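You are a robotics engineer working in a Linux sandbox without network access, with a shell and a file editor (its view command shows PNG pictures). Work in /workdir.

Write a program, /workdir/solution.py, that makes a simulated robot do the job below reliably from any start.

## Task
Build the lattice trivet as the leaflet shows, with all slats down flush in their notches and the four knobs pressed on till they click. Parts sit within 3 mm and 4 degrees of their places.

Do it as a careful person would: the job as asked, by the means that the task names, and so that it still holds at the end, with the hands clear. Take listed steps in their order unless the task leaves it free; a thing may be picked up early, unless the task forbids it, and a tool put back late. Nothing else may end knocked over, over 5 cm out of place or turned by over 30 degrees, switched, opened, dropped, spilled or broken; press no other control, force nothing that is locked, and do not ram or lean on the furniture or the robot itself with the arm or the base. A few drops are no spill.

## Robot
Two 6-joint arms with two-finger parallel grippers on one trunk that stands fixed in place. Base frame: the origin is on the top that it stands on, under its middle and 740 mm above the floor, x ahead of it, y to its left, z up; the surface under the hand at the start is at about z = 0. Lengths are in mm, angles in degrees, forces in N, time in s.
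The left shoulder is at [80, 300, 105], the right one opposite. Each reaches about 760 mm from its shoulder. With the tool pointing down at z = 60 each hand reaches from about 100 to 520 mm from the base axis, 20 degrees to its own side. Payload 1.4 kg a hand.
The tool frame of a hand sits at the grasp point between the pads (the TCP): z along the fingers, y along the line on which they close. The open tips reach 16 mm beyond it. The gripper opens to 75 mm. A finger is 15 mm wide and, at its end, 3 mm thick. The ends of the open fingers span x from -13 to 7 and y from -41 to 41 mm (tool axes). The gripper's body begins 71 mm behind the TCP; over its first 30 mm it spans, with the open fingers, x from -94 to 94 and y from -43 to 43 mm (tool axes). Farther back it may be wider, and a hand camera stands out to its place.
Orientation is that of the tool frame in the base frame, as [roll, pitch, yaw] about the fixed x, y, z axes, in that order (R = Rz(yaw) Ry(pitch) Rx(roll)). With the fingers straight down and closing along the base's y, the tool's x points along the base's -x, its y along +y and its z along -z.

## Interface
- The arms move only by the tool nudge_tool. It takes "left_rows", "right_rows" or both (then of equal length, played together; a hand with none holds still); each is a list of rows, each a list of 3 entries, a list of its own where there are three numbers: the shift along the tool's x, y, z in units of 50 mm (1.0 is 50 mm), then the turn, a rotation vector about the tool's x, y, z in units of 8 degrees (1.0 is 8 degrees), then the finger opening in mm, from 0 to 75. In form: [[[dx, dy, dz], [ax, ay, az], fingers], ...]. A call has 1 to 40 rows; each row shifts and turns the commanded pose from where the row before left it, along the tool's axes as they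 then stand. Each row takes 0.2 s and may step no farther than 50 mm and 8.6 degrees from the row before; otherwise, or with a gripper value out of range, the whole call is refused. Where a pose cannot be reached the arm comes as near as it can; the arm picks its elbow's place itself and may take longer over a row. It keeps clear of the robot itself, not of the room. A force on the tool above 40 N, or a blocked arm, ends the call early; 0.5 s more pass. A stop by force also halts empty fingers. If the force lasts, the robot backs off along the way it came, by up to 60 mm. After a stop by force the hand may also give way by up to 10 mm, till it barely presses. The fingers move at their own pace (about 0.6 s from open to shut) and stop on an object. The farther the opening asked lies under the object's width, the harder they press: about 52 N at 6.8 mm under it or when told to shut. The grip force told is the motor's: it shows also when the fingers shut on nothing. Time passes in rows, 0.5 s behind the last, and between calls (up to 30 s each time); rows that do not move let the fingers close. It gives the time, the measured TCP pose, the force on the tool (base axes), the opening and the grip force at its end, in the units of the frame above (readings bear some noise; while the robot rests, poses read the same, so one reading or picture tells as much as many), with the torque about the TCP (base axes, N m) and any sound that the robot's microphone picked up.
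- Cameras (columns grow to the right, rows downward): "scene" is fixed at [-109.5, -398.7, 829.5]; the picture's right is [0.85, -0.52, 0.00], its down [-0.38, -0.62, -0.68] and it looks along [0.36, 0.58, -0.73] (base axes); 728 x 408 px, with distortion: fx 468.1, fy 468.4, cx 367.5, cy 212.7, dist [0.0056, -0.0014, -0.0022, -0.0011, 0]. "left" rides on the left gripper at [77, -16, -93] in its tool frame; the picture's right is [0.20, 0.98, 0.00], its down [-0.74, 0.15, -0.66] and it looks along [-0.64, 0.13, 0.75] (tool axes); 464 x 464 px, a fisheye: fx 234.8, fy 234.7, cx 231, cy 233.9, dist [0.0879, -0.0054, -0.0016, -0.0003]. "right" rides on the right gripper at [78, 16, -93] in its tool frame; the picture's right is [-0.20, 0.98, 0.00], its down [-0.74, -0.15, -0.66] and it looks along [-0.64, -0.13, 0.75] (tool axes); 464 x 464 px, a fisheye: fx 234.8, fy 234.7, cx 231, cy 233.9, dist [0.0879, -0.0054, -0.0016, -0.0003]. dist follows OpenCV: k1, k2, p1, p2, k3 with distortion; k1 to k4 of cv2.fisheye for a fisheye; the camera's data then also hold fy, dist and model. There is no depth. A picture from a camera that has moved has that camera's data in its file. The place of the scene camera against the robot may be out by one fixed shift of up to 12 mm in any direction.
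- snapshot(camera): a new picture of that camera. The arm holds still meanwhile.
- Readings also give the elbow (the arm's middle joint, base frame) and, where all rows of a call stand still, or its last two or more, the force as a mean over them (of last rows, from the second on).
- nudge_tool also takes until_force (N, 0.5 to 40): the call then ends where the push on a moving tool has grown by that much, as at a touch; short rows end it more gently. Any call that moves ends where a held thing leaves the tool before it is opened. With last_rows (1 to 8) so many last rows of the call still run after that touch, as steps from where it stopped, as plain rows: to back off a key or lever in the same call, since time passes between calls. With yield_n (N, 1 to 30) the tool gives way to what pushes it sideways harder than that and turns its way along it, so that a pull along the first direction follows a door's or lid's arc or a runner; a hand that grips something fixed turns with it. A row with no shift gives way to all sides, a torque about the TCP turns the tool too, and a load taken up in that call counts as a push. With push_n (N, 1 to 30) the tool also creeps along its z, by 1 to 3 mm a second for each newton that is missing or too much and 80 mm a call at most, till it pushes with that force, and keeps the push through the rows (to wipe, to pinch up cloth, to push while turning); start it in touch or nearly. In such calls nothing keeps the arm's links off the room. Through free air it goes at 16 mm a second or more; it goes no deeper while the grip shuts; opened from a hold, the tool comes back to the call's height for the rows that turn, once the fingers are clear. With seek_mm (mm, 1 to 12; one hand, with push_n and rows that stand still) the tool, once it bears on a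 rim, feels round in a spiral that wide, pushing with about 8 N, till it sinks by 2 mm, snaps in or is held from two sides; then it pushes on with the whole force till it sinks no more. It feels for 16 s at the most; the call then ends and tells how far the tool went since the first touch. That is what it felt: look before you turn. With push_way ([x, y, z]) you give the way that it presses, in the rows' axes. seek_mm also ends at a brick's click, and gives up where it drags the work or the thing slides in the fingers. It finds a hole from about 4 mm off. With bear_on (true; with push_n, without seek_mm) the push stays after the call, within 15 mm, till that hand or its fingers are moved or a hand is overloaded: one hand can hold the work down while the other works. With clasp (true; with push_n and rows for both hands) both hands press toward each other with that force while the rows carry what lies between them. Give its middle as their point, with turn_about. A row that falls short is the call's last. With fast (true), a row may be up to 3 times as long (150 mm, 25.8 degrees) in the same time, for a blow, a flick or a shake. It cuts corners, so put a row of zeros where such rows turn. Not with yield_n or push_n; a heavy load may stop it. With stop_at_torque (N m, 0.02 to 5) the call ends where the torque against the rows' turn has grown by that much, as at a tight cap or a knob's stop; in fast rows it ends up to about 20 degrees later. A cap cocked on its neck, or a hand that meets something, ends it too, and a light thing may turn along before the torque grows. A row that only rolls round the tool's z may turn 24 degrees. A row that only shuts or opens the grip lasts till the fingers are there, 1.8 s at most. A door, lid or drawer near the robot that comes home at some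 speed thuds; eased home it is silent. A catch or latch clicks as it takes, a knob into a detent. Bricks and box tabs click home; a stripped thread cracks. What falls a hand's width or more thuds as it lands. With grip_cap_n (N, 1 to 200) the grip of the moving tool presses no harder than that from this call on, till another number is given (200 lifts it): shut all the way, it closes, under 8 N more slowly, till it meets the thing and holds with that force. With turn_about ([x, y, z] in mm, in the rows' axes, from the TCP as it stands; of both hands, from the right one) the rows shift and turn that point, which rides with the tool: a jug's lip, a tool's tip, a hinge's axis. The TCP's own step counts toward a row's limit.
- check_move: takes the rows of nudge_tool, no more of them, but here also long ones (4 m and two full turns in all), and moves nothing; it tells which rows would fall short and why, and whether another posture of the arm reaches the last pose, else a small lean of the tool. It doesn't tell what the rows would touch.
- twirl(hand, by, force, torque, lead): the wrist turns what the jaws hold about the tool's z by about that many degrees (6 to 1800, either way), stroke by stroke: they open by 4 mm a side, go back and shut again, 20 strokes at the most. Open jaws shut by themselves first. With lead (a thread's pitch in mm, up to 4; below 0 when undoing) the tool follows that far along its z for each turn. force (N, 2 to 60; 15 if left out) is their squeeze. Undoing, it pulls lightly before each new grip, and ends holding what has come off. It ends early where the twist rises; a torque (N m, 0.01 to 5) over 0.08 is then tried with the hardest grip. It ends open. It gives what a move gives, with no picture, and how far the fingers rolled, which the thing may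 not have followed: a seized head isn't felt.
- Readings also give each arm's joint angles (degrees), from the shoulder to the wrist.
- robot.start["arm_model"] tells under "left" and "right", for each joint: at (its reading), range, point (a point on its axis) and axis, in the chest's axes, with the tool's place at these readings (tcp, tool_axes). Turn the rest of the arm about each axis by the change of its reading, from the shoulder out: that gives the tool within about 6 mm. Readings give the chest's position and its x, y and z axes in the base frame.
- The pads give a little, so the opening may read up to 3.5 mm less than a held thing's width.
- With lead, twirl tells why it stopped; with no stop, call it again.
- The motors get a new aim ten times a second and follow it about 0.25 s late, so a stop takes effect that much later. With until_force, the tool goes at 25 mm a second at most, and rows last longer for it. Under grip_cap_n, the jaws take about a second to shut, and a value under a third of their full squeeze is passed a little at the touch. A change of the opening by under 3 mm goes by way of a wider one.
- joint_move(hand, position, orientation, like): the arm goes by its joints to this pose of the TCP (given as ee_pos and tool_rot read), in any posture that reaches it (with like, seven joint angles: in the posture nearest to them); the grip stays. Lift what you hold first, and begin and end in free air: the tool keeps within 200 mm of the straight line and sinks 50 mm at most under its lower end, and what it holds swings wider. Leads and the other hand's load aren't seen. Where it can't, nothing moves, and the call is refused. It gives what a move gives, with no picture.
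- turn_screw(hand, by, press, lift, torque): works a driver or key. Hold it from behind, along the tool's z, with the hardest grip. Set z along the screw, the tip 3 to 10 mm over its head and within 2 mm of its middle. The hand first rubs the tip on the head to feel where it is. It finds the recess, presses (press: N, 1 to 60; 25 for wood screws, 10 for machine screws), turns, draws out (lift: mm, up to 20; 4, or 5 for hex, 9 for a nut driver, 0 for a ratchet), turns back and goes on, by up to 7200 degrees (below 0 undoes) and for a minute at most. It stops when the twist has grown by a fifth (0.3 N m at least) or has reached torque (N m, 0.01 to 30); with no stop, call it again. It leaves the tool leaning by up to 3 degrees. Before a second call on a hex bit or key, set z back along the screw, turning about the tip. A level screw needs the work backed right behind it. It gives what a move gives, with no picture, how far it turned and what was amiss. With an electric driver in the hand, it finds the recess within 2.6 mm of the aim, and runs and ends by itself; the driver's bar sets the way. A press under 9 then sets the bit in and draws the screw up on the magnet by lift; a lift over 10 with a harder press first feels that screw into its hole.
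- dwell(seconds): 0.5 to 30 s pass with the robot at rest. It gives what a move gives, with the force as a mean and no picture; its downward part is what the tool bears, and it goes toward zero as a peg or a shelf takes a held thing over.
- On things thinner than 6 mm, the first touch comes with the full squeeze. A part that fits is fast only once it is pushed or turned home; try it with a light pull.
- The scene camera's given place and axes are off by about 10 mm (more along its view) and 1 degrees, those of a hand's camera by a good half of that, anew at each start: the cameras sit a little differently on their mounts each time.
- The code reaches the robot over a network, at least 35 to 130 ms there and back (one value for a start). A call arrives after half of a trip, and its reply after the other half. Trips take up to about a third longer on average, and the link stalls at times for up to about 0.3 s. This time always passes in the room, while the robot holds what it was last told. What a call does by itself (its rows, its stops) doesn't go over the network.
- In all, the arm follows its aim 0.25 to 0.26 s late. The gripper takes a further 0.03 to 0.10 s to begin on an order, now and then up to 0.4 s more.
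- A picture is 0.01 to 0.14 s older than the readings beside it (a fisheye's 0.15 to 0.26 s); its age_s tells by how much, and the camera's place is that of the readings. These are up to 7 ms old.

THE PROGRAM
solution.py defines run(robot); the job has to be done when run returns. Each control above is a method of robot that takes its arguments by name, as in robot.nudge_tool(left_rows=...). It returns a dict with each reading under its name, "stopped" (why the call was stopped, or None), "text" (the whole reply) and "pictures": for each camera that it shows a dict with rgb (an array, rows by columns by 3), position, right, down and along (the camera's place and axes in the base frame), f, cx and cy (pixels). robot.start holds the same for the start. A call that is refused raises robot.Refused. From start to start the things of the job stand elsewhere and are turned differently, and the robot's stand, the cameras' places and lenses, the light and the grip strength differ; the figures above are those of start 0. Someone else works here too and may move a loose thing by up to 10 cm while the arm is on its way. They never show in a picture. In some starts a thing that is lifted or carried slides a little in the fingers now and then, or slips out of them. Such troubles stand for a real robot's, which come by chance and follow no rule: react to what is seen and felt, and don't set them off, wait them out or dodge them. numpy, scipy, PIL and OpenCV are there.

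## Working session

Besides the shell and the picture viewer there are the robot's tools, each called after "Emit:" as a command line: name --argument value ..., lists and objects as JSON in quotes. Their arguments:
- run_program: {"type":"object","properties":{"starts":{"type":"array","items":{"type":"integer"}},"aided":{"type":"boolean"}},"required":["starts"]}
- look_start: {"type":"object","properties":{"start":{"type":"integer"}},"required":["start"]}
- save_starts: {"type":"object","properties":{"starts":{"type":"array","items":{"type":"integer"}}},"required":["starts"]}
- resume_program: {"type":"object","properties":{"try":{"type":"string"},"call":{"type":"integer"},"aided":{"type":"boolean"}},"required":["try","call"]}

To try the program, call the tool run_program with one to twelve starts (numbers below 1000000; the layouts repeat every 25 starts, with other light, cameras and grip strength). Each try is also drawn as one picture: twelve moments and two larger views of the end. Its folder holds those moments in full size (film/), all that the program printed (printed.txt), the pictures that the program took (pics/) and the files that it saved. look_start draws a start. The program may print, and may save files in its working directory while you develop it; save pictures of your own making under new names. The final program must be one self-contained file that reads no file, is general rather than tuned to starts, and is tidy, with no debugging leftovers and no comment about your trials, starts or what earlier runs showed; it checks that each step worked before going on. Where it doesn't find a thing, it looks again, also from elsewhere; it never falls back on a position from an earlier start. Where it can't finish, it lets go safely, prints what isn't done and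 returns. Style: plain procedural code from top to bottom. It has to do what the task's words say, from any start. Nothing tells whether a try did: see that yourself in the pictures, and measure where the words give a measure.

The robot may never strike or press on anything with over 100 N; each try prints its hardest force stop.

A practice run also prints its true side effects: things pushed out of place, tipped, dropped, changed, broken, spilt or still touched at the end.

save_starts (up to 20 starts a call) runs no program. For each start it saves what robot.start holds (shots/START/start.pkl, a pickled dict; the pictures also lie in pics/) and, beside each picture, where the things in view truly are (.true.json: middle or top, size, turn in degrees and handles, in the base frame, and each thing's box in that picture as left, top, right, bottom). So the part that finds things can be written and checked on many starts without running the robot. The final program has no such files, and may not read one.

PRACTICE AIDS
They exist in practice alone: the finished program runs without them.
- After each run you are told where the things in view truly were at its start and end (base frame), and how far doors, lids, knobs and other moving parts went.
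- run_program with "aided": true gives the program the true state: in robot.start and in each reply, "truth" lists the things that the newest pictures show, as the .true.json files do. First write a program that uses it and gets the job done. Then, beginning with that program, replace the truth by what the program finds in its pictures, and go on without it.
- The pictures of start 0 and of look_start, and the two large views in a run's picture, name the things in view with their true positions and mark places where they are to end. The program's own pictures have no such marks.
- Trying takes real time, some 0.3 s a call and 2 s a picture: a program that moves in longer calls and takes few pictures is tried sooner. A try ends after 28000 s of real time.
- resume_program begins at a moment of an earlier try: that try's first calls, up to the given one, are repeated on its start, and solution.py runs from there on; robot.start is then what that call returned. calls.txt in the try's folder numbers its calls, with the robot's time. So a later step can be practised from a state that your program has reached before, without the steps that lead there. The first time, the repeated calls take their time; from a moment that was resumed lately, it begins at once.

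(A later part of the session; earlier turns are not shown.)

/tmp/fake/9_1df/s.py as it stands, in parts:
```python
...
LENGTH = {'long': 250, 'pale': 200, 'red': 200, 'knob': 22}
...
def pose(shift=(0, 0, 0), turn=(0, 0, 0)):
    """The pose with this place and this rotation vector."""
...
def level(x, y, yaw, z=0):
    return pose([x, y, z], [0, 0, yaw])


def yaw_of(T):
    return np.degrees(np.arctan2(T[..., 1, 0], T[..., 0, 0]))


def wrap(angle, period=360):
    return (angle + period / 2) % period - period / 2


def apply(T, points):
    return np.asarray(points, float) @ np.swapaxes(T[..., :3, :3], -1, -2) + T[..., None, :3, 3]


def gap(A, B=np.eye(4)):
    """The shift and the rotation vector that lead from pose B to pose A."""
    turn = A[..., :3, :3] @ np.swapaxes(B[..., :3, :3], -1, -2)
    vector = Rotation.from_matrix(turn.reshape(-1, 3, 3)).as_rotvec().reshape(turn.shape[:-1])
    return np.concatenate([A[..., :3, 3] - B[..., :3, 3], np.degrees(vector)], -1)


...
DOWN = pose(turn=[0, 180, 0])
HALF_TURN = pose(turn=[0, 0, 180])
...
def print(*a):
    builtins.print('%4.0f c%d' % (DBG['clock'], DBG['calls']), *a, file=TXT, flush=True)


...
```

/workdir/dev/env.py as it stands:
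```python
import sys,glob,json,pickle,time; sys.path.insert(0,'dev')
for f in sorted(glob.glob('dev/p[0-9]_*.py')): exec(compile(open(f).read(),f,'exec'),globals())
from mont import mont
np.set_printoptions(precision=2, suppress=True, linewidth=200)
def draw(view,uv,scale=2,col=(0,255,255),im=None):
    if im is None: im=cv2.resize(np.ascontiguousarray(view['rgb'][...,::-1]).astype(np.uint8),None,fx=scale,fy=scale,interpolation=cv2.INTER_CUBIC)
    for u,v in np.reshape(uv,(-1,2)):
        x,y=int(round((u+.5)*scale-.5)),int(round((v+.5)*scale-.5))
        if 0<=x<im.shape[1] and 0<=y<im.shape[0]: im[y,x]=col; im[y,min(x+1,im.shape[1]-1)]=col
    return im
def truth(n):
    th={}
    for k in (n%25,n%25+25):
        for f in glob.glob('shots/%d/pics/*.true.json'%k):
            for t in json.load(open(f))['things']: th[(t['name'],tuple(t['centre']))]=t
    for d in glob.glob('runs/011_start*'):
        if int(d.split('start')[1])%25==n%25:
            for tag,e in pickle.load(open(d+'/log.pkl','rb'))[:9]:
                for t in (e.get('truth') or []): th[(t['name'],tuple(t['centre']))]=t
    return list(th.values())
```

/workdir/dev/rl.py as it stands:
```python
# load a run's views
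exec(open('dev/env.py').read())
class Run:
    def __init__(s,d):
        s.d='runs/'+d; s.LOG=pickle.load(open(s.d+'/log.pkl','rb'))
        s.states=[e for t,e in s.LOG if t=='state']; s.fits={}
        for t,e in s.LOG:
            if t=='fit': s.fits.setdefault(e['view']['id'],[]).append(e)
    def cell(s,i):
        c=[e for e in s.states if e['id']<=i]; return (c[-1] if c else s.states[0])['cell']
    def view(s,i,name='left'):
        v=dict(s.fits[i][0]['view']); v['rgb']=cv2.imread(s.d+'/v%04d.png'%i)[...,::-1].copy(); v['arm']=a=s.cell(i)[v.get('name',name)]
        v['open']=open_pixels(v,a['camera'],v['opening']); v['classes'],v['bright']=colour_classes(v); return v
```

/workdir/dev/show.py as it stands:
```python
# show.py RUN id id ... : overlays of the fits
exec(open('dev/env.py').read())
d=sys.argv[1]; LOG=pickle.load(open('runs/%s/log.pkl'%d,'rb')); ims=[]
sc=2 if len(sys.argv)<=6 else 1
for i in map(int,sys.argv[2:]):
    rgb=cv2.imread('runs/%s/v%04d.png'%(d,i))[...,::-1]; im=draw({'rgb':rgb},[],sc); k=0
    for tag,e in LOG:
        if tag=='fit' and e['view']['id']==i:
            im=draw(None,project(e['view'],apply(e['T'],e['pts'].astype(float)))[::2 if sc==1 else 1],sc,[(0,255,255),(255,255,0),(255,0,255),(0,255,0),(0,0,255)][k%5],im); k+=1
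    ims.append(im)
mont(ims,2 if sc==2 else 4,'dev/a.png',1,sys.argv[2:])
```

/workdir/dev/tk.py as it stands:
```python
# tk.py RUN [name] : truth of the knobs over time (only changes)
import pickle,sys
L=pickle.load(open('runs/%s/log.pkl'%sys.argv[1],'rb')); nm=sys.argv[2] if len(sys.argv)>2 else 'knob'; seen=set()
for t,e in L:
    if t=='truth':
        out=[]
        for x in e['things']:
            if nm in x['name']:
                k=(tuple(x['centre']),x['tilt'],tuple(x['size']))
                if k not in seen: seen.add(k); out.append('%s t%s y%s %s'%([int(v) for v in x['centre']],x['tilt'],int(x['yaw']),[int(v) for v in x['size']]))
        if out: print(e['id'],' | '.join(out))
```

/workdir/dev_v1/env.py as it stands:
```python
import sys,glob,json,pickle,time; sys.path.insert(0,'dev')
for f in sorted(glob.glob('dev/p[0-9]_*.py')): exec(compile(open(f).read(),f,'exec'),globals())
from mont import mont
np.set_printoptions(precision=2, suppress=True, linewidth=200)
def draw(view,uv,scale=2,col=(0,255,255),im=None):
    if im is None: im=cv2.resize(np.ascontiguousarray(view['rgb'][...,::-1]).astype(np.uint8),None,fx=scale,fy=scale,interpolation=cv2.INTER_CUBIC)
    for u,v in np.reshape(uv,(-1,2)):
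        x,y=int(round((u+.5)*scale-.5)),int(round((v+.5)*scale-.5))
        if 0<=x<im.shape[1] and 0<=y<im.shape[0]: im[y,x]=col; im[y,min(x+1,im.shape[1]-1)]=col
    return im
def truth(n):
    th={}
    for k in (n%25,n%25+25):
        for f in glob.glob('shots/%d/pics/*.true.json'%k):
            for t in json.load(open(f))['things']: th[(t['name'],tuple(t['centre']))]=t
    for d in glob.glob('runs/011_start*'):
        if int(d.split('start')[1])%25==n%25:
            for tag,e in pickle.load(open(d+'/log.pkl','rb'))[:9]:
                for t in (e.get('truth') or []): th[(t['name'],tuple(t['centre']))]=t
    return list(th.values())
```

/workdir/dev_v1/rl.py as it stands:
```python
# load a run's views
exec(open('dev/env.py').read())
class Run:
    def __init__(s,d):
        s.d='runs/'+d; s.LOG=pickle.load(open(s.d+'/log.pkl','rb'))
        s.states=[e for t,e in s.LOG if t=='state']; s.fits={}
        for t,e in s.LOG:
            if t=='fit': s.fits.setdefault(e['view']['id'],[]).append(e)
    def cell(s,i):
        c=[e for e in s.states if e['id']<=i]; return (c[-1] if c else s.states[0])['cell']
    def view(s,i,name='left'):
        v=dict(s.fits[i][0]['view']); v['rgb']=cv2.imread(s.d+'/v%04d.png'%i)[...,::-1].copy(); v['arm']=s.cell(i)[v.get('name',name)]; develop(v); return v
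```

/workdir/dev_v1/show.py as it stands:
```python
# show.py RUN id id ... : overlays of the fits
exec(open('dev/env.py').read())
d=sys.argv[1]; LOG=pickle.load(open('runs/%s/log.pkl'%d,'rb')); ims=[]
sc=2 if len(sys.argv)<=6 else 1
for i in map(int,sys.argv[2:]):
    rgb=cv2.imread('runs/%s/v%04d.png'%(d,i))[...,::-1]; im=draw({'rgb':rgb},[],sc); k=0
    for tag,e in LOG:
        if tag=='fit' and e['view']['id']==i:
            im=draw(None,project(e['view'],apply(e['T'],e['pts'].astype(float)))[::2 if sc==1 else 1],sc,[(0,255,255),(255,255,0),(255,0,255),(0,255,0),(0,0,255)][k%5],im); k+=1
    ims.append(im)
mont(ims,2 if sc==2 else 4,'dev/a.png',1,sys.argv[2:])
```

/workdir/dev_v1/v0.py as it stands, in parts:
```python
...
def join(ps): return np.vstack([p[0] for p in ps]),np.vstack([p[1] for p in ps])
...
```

```bash
cd /workdir; cat > dev/sm.py <<'E'
# sm.py BATCH [starts] : compact timeline
import sys,glob,re
ds=sorted(glob.glob('runs/%s_start*'%sys.argv[1]),key=lambda d:int(d.split('start')[1]))
for d in ds:
    if sys.argv[2:] and d.split('start')[1] not in sys.argv[2:]: continue
    out=[]
    for l in open(d+'/log.txt'):
        w=l.split()
        if len(w)<3: continue
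        if w[2]=='BUILT': out.append(w[3][0].upper()+w[0])
        elif w[2]=='PUT': out.append('put')
        elif w[2]=='KNOWN': out.append('survey-'+w[3][0])
        elif w[2]=='PRESSED' and w[3]=='False': out.append('noclick')
        elif w[2]=='PLACED' and (w[4]=='None' or abs(float(re.findall(r'-?\d+\.\d*',l)[2]))>2): out.append('[%s placed %s]'%(w[1],'None' if w[4]=='None' else re.findall(r'-?\d+\.\d*',l)[2]))
        elif len(w)>3 and w[3]=='part:': out.append('[%s %s]'%(w[1],' '.join(w[4:])[-48:]))
        elif 'thud' in l or 'Error' in l or w[2] in('FAILED','Not'): out.append('<%s>'%' '.join(w[1:])[:50])
    print(d[9:],' '.join(out))
E
python3 dev/sm.py 016
```

```text
start4 survey-l L140 L243 L345 put L429 P474 P508 P571 R616 R675 K724 K773 put K860 put K947
start6 survey-l L119 L160 L206 L249 P290 P326 P361 R395 R436 K487 K541 K588 K635
start9 survey-l [c55 the frame is not where it was] put survey-l L226 L276 L346 L389 [c227 placed 3.64] [c238 the part is not in the fingers as it should be] put P568 P622 [c306 no pale part is in sight and within reach] survey-l survey-r [c351 no pale part is in sight and within reach] survey-l survey-r [c397 no pale part is in sight and within reach] survey-l P890 R933 put R1016 K1064 K1110 K1156 K1204
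start11 survey-l L115 L177 L256 [c123 no long part is in sight and within reach] [c148 the left camera does not show the frame] survey-l L435 P483 P518 P576 R611 R650 K692 K735 K784 K846
start12 survey-l L131 L179 L267 [c131 no long part is in sight and within reach] [c156 the left camera does not show the frame] survey-l L414 P495 P531 P575 R620 put [c354 placed 8.28] R761 K813 K857 K906 K965
start14 survey-l L113 L163 L225 L276 [c144 the pale part has gone] [c177 the pale part cannot be lined up] put [c242 no pale part could be taken] [c290 no pale part could be taken] [c338 no pale part could be taken] [c387 no pale part could be taken] [c436 no pale part could be taken] [c484 no pale part could be taken] [c532 no pale part could be taken] [c580 no pale part could be taken] <c580 FAILED pale> <c588 Not done: 3 pale, 2 red, 4 knob>
start16 survey-l L111 L178 L233 put L368 P411 P456 P496 R534 R576 K634 K689 put K773 put K862
start17 survey-l L127 L212 L266 L335 P377 P428 P527 R562 R601 K651 K701 K762 K819
start18 survey-l L133 L180 L230 L279 [c136 no pale part could be taken] P343 P395 survey-r put P510 R544 put R642 K684 K727 K781 K832
start19 survey-l L98 L164 L212 L282 P327 [c174 tool; the commanded pose is now the measured one] survey-r P428 [c219 no pale part is in sight and within reach] survey-l put [c284 placed 6.84] [c306 placed 6.9] [c328 placed 7.] [c334 tool; the commanded pose is now the measured one] [c336 no pale part is in sight and within reach] survey-l survey-r [c381 no pale part is in sight and within reach] survey-l survey-r [c427 no pale part is in sight and within reach] survey-l survey-r [c470 no pale part is in sight and within reach] survey-l survey-r [c516 no pale part is in sight and within reach] survey-l survey-r [c562 no pale part is in sight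 and within reach] <c562 FAILED pale> <c562 Not done: 1 pale, 2 red, 4 knob>
start22 survey-l L154 L190 L264 put L368 P408 P448 [c242 no pale part is in sight and within reach] survey-l [c284 the right camera does not show the frame] survey-l P623 R669 R708 K752 K802 put [c487 no knob part could be taken] K964 [c521 no knob part is in sight and within reach] survey-l [c549 no knob part is in sight and within reach] survey-l [c591 the part is not in the fingers as it should be] put K1161
start24 survey-l L102 L277 L364 put L571 P607 P646 P690 R725 R778 K838 put K972 put K1052 put K1154
```

View /workdir/runs/016_start4/film.png

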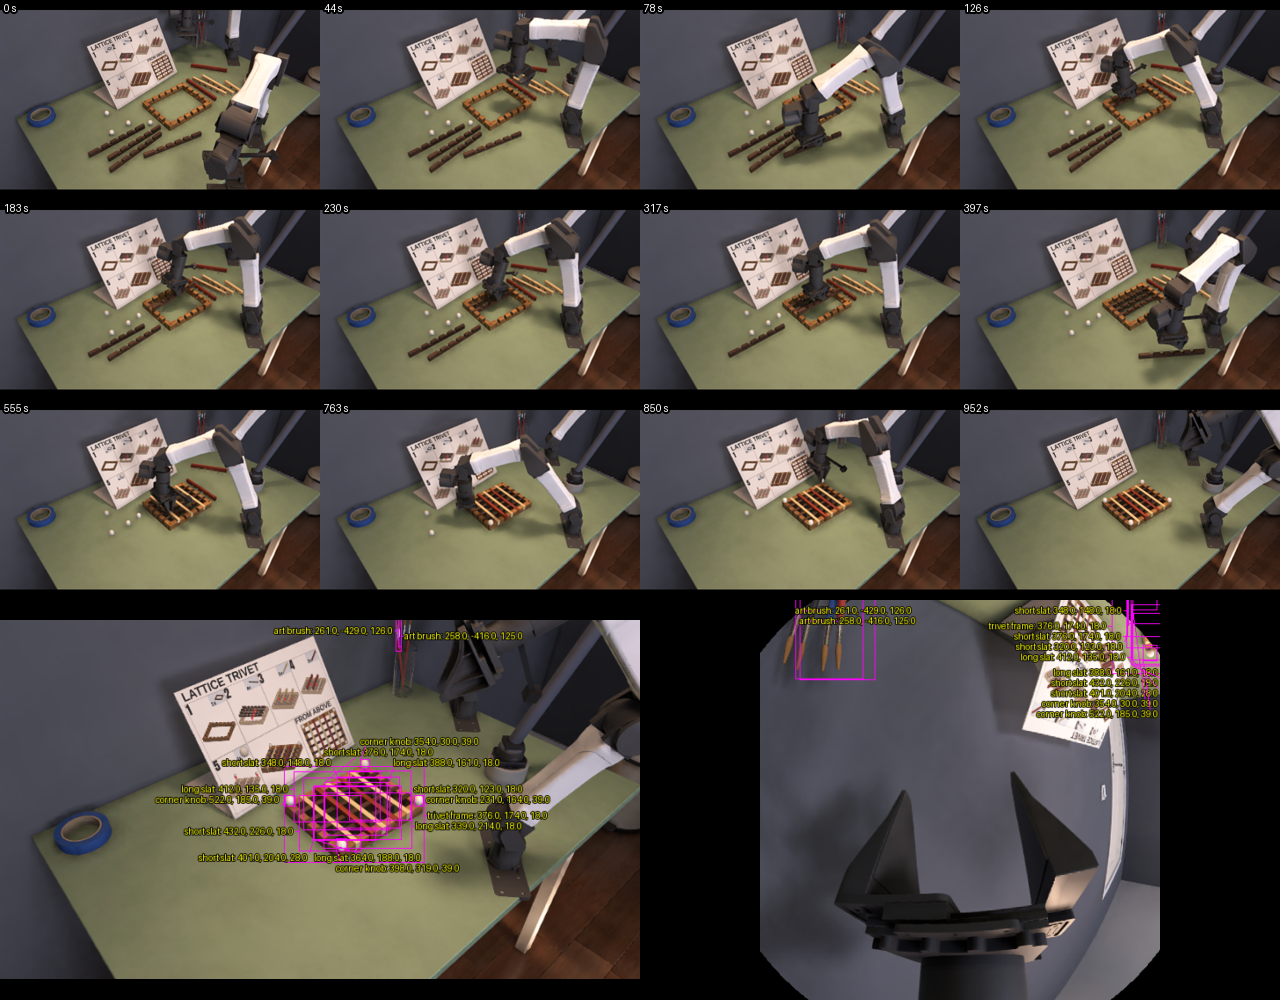

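```bash
cd /workdir; export OMP_NUM_THREADS=1 OPENBLAS_NUM_THREADS=1; awk '$1>=545 && $1<=676' runs/016_start4/log.txt | grep 'MISS\|PLACED\|HEIGHT\|TAKEN\|BUILT\|PLAN' | cut -c1-150 | tail -32;  python3 dev/tk.py 016_start4 short | tail -12 | cut -c1-150; awk '$1>=616 && $1<=676' runs/016_start4/log.txt | grep ' fit' | tail -14 | cut -c1-120
```

```text
 547 c286   MISS [ 0.21 -0.79 25.03  0.13  0.1  -0.14] frame (387,174,43) load [-37.88   0.16  20.85   0.18   0.7   -0.21]
 551 c288   MISS [ 0.18  0.42 24.42 -0.32  0.09  0.1 ] frame (387,174,43) load [-37.87   0.18  20.77   0.19   0.69  -0.21]
 555 c289   HEIGHT 11.9
 558 c291   MISS [-0.49 -0.24  5.82  0.01 -0.38  0.03] frame (387,173,43) load [-37.84   0.18  20.99  -0.01   0.95  -0.16]
 564 c293   MISS [-0.15 -0.29  5.88  0.05  0.1  -0.13] frame (387,174,43) load [-37.81   0.22  20.68   0.19   0.93  -0.21]
 571 c297 PLACED pale [-0.11  0.06  0.2  -0.02  0.04  0.01]
 571 c297 BUILT pale
 571 c297 PLAN red left (275,42,-48) x-35/l0 cost 1 True cpu 0.0
 576 c300 PLAN red left (272,42,-48) x-35/l0 cost 0 True cpu 0.0
 588 c305 TAKEN red 11.2 [ 0.25 -0.   -0.54 -0.   -0.17  0.  ]
 592 c309   MISS [-1.15 -0.31 40.4  -0.15  0.56 -0.01] frame (388,173,43) load [-37.29  -0.17  26.26   0.16  -0.08  -0.16]
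 596 c311   MISS [-1.05  0.74 23.55  0.05  0.7   0.05] frame (387,172,43) load [-37.4    0.08  26.15   0.07  -0.58  -0.05]
 600 c313   MISS [-0.5   0.73 24.1   0.02  0.15  0.16] frame (387,172,43) load [-37.43   0.06  26.39   0.06  -0.7   -0.06]
 604 c315   MISS [-0.14  0.1  24.78  0.05  0.32  0.17] frame (387,172,43) load [-37.48   0.11  26.44  -0.    -0.99  -0.09]
 608 c316   HEIGHT 12.3
 611 c318   MISS [-1.19 -0.08 -1.41  0.13  1.76 -0.28] frame (387,172,43) load [-37.42  -0.02  27.41  -0.1   -2.75  -0.09]
 616 c321 PLACED red [-1.25  0.1  -0.32 -0.03  0.05 -0.  ]
 616 c321 BUILT red
 616 c321 PLAN red left (218,-165,170) x37/l0 cost 34 True cpu 0.1
 625 c324 PLAN red left (218,-162,168) x37/l0 cost 22 True cpu 0.0
 637 c329 TAKEN red 11.1 [ 0.35 -0.    1.    0.    0.31 -0.  ]
 645 c333   MISS [-2.27  2.05 50.9   0.05  0.21  0.15] frame (386,173,43) load [37.87 -0.72 23.92  0.22 -1.07 -0.36]
 649 c335   MISS [-1.88 -0.7  25.47 -0.08 -1.03  0.05] frame (386,173,43) load [40.16 -0.42 22.64  0.17 -0.32 -0.21]
 654 c337   MISS [-0.89  0.22 22.27 -0.01 -1.24 -0.07] frame (386,173,43) load [41.3  -0.63 23.58  0.1   0.84 -0.37]
 658 c338   HEIGHT 11.1
 661 c340   MISS [-3.57  0.93  7.39  0.17 -0.4  -0.26] frame (386,172,43) load [42.14 -0.75 23.79  0.14  1.78 -0.19]
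 667 c342   MISS [-3.03  0.76  7.65  0.36 -0.3  -0.21] frame (386,172,43) load [42.11 -0.7  23.6   0.12  2.4  -0.07]
 675 c346 PLACED red [-1.91 -0.76  1.65  0.26  0.22 -0.02]
 675 c346 BUILT red
 675 c346 PLAN knob left (548,260,-6) x3/l-15 cost 9 True cpu 0.1
311 [348, 150, 43] t0 y-47 [200, 12, 20]
313 [348, 150, 44] t1 y-47 [200, 12, 20]
315 [348, 149, 45] t1 y-47 [200, 12, 20]
318 [348, 149, 21] t1 y-47 [200, 12, 20]
321 [348, 149, 18] t0 y-47 [200, 12, 20]
333 [400, 206, 72] t1 y133 [200, 12, 20]
335 [400, 203, 46] t1 y133 [200, 12, 20]
337 [402, 202, 44] t1 y133 [200, 12, 20]
340 [401, 204, 30] t2 y133 [200, 12, 20]
342 [348, 148, 18] t0 y-47 [200, 12, 20] | [401, 203, 31] t2 y133 [200, 12, 20]
346 [401, 203, 28] t0 y133 [200, 12, 20] | [320, 122, 18] t0 y-47 [200, 12, 20]
397 [401, 204, 28] t0 y133 [200, 12, 20]
 654 c337       fit v337 n2657 hits 1229 share 0.74 [-0.06 -0.16 -2.28  0.22 -0.27  0.1 ]
 654 c337       fit v337 n2657 hits 1230 share 0.74 [-0.07 -0.16 -0.28  0.22 -0.28  0.1 ]
 661 c340       fit v340 n356 hits 95 share 0.59 [-0.44  0.55 -0.89 -0.14 -0.94  0.19]
 661 c340       fit v340 n356 hits 75 share 0.47 [ 0.85  0.23 -2.01 -0.05 -1.39  0.57]
 661 c340       fit v340 n2577 hits 1133 share 0.76 [-0.11 -0.39 -2.92  0.13 -0.24 -0.08]
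 661 c340       fit v340 n2577 hits 1142 share 0.76 [-0.11 -0.38 -0.93  0.13 -0.24 -0.08]
 667 c342       fit v342 n356 hits 90 share 0.57 [ 0.29  0.6  -0.27 -0.12 -0.62  0.07]
 667 c342       fit v342 n356 hits 85 share 0.54 [-0.11  0.13 -1.4  -0.06 -0.45  0.06]
 667 c342       fit v342 n2582 hits 1106 share 0.74 [-0.35 -0.34 -2.92  0.1  -0.18  0.03]
 667 c342       fit v342 n2582 hits 1098 share 0.74 [-0.35 -0.34 -0.93  0.1  -0.18  0.03]
 675 c346       fit v346 n2691 hits 1367 share 0.70 [-0.3   1.76 -1.89  0.22 -0.21 -0.03]
 675 c346       fit v346 n2691 hits 1361 share 0.70 [-0.3   0.26  0.11  0.23 -0.2  -0.03]
 675 c346       fit v346 n286 hits 172 share 0.72 [-1.91 -0.76  1.65  0.26  0.22 -0.02]
 675 c346       fit v346 n283 hits 158 share 0.68 [ 0.93 -0.14 -0.16  0.05  0.13  0.06]
```

```bash
cd /workdir; export OMP_NUM_THREADS=1 OPENBLAS_NUM_THREADS=1; python3 dev/show.py 016_start4 337 340 346 321; python3 -c "
import cv2
a=cv2.imread('dev/a.png'); import numpy as np
t=[a[y:y+640,x+150:x+830] for y in (0,928) for x in (0,928)]
cv2.imwrite('dev/a.png',np.vstack([np.hstack(t[:2]),np.hstack(t[2:])]))"
```

```text
(no output)
```

View /workdir/dev/a.png

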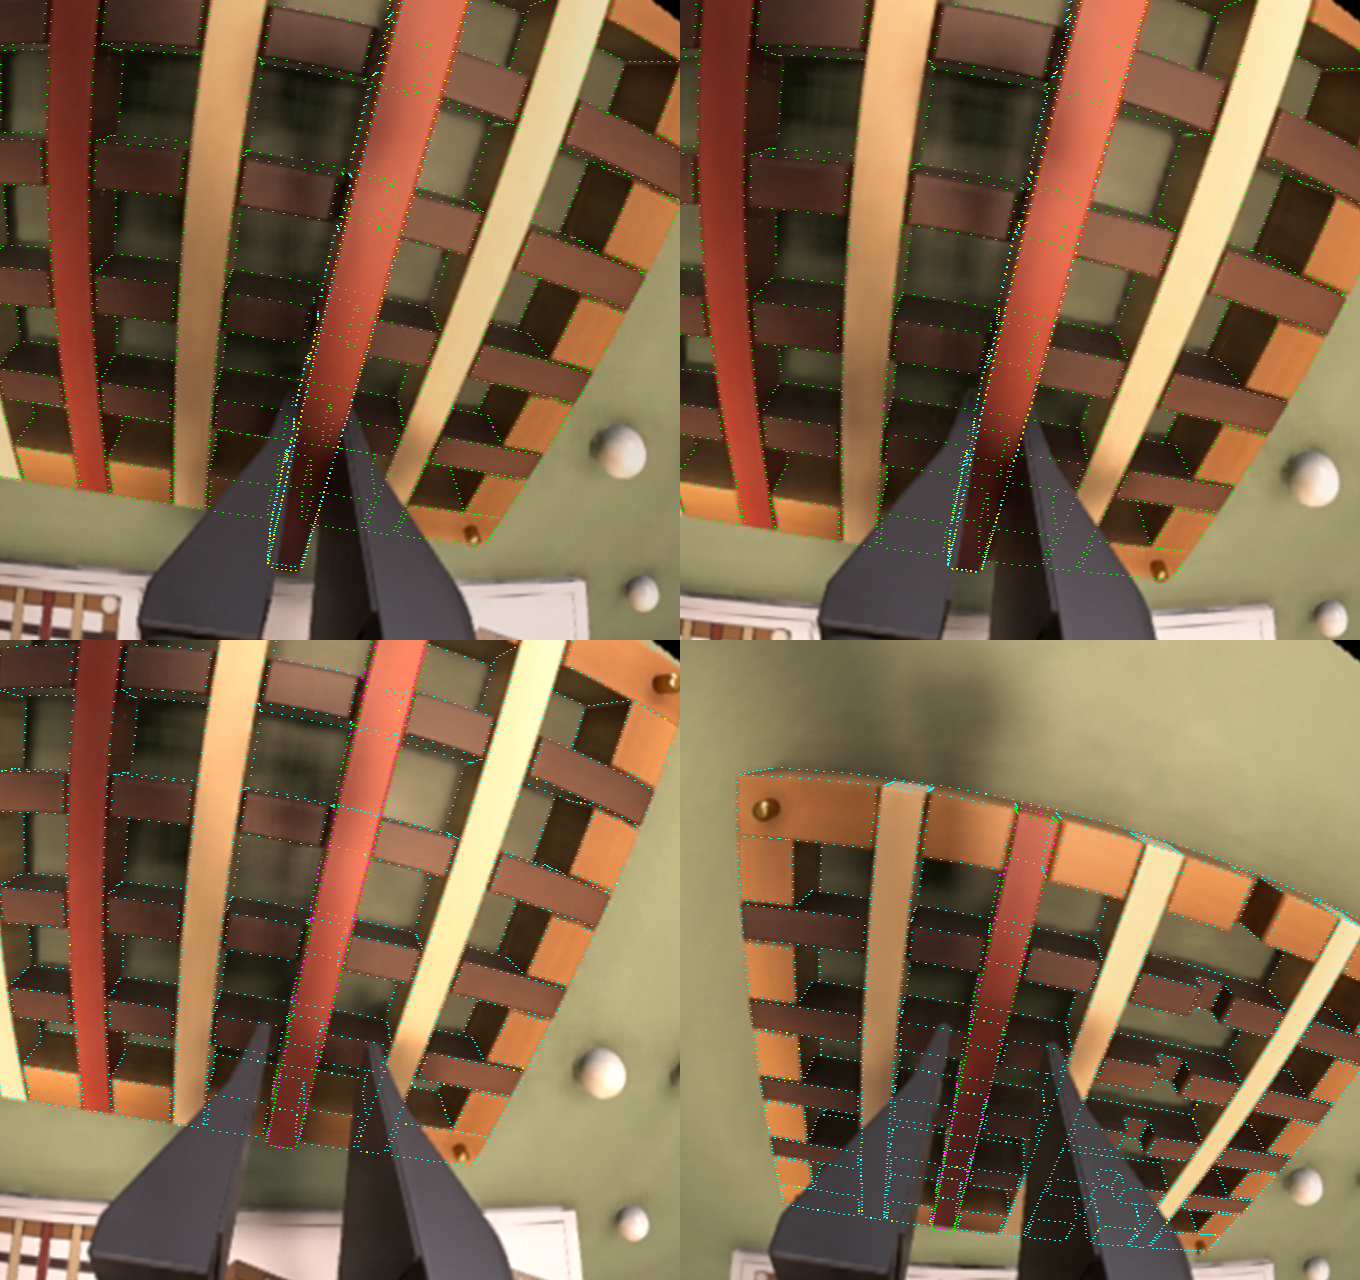

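```bash
cd /workdir; export OMP_NUM_THREADS=1 OPENBLAS_NUM_THREADS=1; cat > dev/t37.py <<'E'
# held slat: estimated minus true miss, by grip
exec(open('dev/rl.py').read()); import re
rows={}
for d in sorted(glob.glob('runs/%s_start*'%sys.argv[1])):
    R=Run(d[5:]); tr={e['id']:e['things'] for t,e in R.LOG if t=='truth'}; st={}
    for e in R.states: st[e['id']]=e['cell']
    for l in open(d+'/log.txt'):
        if '  MISS' not in l: continue
        i=int(l.split()[1][1:]); c=st[i]; ld=c['left']['load']
        if not ld or ld['kind']=='knob': continue
        m=np.array(l.split('[')[1].split(']')[0].split(),float)
        if m[2]>32 or norm(m[:2])>12: continue
        es=R.fits[i]; fr=max([e for e in es if len(e['pts'])>900],key=lambda e:e['hits']); rel=inv(fr['T'])@inv(c['left']['camera'])@ld['pose']@pose([0,0,10])
        F=[x for x in tr[i] if 'frame' in x['name']][0]; F=level(*F['centre'][:2],F['yaw']); W=es[0]['view']['pose']@fr['T']
        if abs(wrap(yaw_of(F)-yaw_of(W)))>90: F=F@HALF_TURN
        P=apply(inv(F),[x['centre'] for x in tr[i] if 'slat' in x['name'] and abs(max(x['size'])-LENGTH[ld['kind']])<5]); p=P[np.argmin(norm(P-rel[:3,3],axis=1))]
        err=rel[:3,:3].T@(rel[:3,3]-p); g=inv(ld['pose']); gx=apply(g,[[-2.5,0,9]])[0,0]
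        if norm(err)<15: rows.setdefault((ld['kind']=='long',int(round(gx/18))*18,m[2]>15),[]).append([*err,gap(inv(DOWN)@g)[4],int(d.split('start')[1]),i])
for k in sorted(rows):
    a=np.array(rows[k]); print(k,len(a),'mean',a[:,:3].mean(0),'sd',a[:,:3].std(0),'worst x',a[np.argsort(-abs(a[:,0]))[:4]][:,[0,2,3,4,5]].round(1).tolist())
pickle.dump(rows,open('/tmp/rows.pkl','wb'))
E
python3 dev/t37.py 016
```

```text
(False, -36, np.False_) 57 mean [ 0.22 -0.24  0.04] sd [0.95 0.39 1.6 ] worst x [[5.1, -5.6, -1.5, 24.0, 430.0], [2.0, -2.0, -0.1, 12.0, 307.0], [1.5, -1.6, 0.7, 18.0, 264.0], [-1.5, -0.9, -2.9, 9.0, 468.0]]
(False, -36, np.True_) 105 mean [ 0.01 -0.22  0.03] sd [0.55 0.53 1.26] worst x [[1.3, -1.8, -0.4, 24.0, 332.0], [1.1, -0.7, -5.0, 18.0, 303.0], [-1.1, 1.3, -1.2, 22.0, 214.0], [1.1, -1.9, -0.7, 4.0, 313.0]]
(False, -18, np.False_) 4 mean [ 0.4  -0.27  0.11] sd [0.15 0.1  0.07] worst x [[0.7, 0.0, 2.6, 12.0, 240.0], [0.4, 0.2, 1.1, 12.0, 230.0], [0.3, 0.1, 2.4, 12.0, 238.0], [0.3, 0.1, 0.7, 12.0, 228.0]]
(False, -18, np.True_) 1 mean [ 0.39 -0.84  0.38] sd [0. 0. 0.] worst x [[0.4, 0.4, 2.2, 12.0, 235.0]]
(False, 0, np.False_) 8 mean [ 0.53 -0.05 -0.29] sd [1.13 0.25 0.88] worst x [[2.3, -0.4, -11.5, 11.0, 285.0], [1.9, -0.4, -11.3, 11.0, 283.0], [1.6, 0.4, -0.8, 17.0, 182.0], [-0.6, -0.0, 5.6, 24.0, 382.0]]
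(False, 0, np.True_) 17 mean [-0.05  0.18  0.21] sd [1.19 0.35 0.71] worst x [[2.1, -0.6, -10.7, 11.0, 274.0], [-1.8, 0.2, 0.4, 9.0, 266.0], [1.6, -0.3, -10.6, 11.0, 276.0], [-1.5, 1.2, 0.7, 9.0, 270.0]]
(False, 36, np.False_) 7 mean [ 2.27 -0.1  -2.48] sd [1.83 0.41 1.74] worst x [[4.8, -1.7, -13.5, 12.0, 350.0], [4.8, -1.2, -12.1, 12.0, 348.0], [2.3, -2.2, 3.4, 12.0, 374.0], [2.3, -2.3, 3.1, 12.0, 372.0]]
(False, 36, np.True_) 11 mean [ 2.1  -0.03 -1.69] sd [1.72 0.27 1.15] worst x [[4.9, -0.6, -11.2, 12.0, 345.0], [4.0, -1.4, -10.7, 12.0, 341.0], [3.8, -0.9, -11.0, 12.0, 343.0], [2.9, -3.0, -9.5, 12.0, 339.0]]
(True, -18, np.False_) 151 mean [ 0.31  0.07 -0.58] sd [1.15 0.4  1.17] worst x [[3.8, -3.5, 2.0, 24.0, 248.0], [3.5, -3.0, 2.1, 24.0, 246.0], [3.0, -2.9, 2.0, 24.0, 244.0], [3.0, -3.7, 2.2, 24.0, 130.0]]
(True, -18, np.True_) 179 mean [ 0.05 -0.05 -0.36] sd [0.63 0.46 0.79] worst x [[-1.6, 1.3, -1.9, 11.0, 103.0], [1.5, -0.9, -13.7, 4.0, 87.0], [-1.4, -0.2, -0.4, 11.0, 101.0], [1.4, -1.0, -14.0, 4.0, 85.0]]
(True, 18, np.False_) 1 mean [ 1.07  0.1  -0.18] sd [0. 0. 0.] worst x [[1.1, -0.2, 0.6, 12.0, 202.0]]
(True, 18, np.True_) 2 mean [ 0.65 -0.22 -0.02] sd [0.14 0.37 0.14] worst x [[0.8, -0.2, 0.3, 12.0, 197.0], [0.5, 0.1, 0.3, 12.0, 199.0]]
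```

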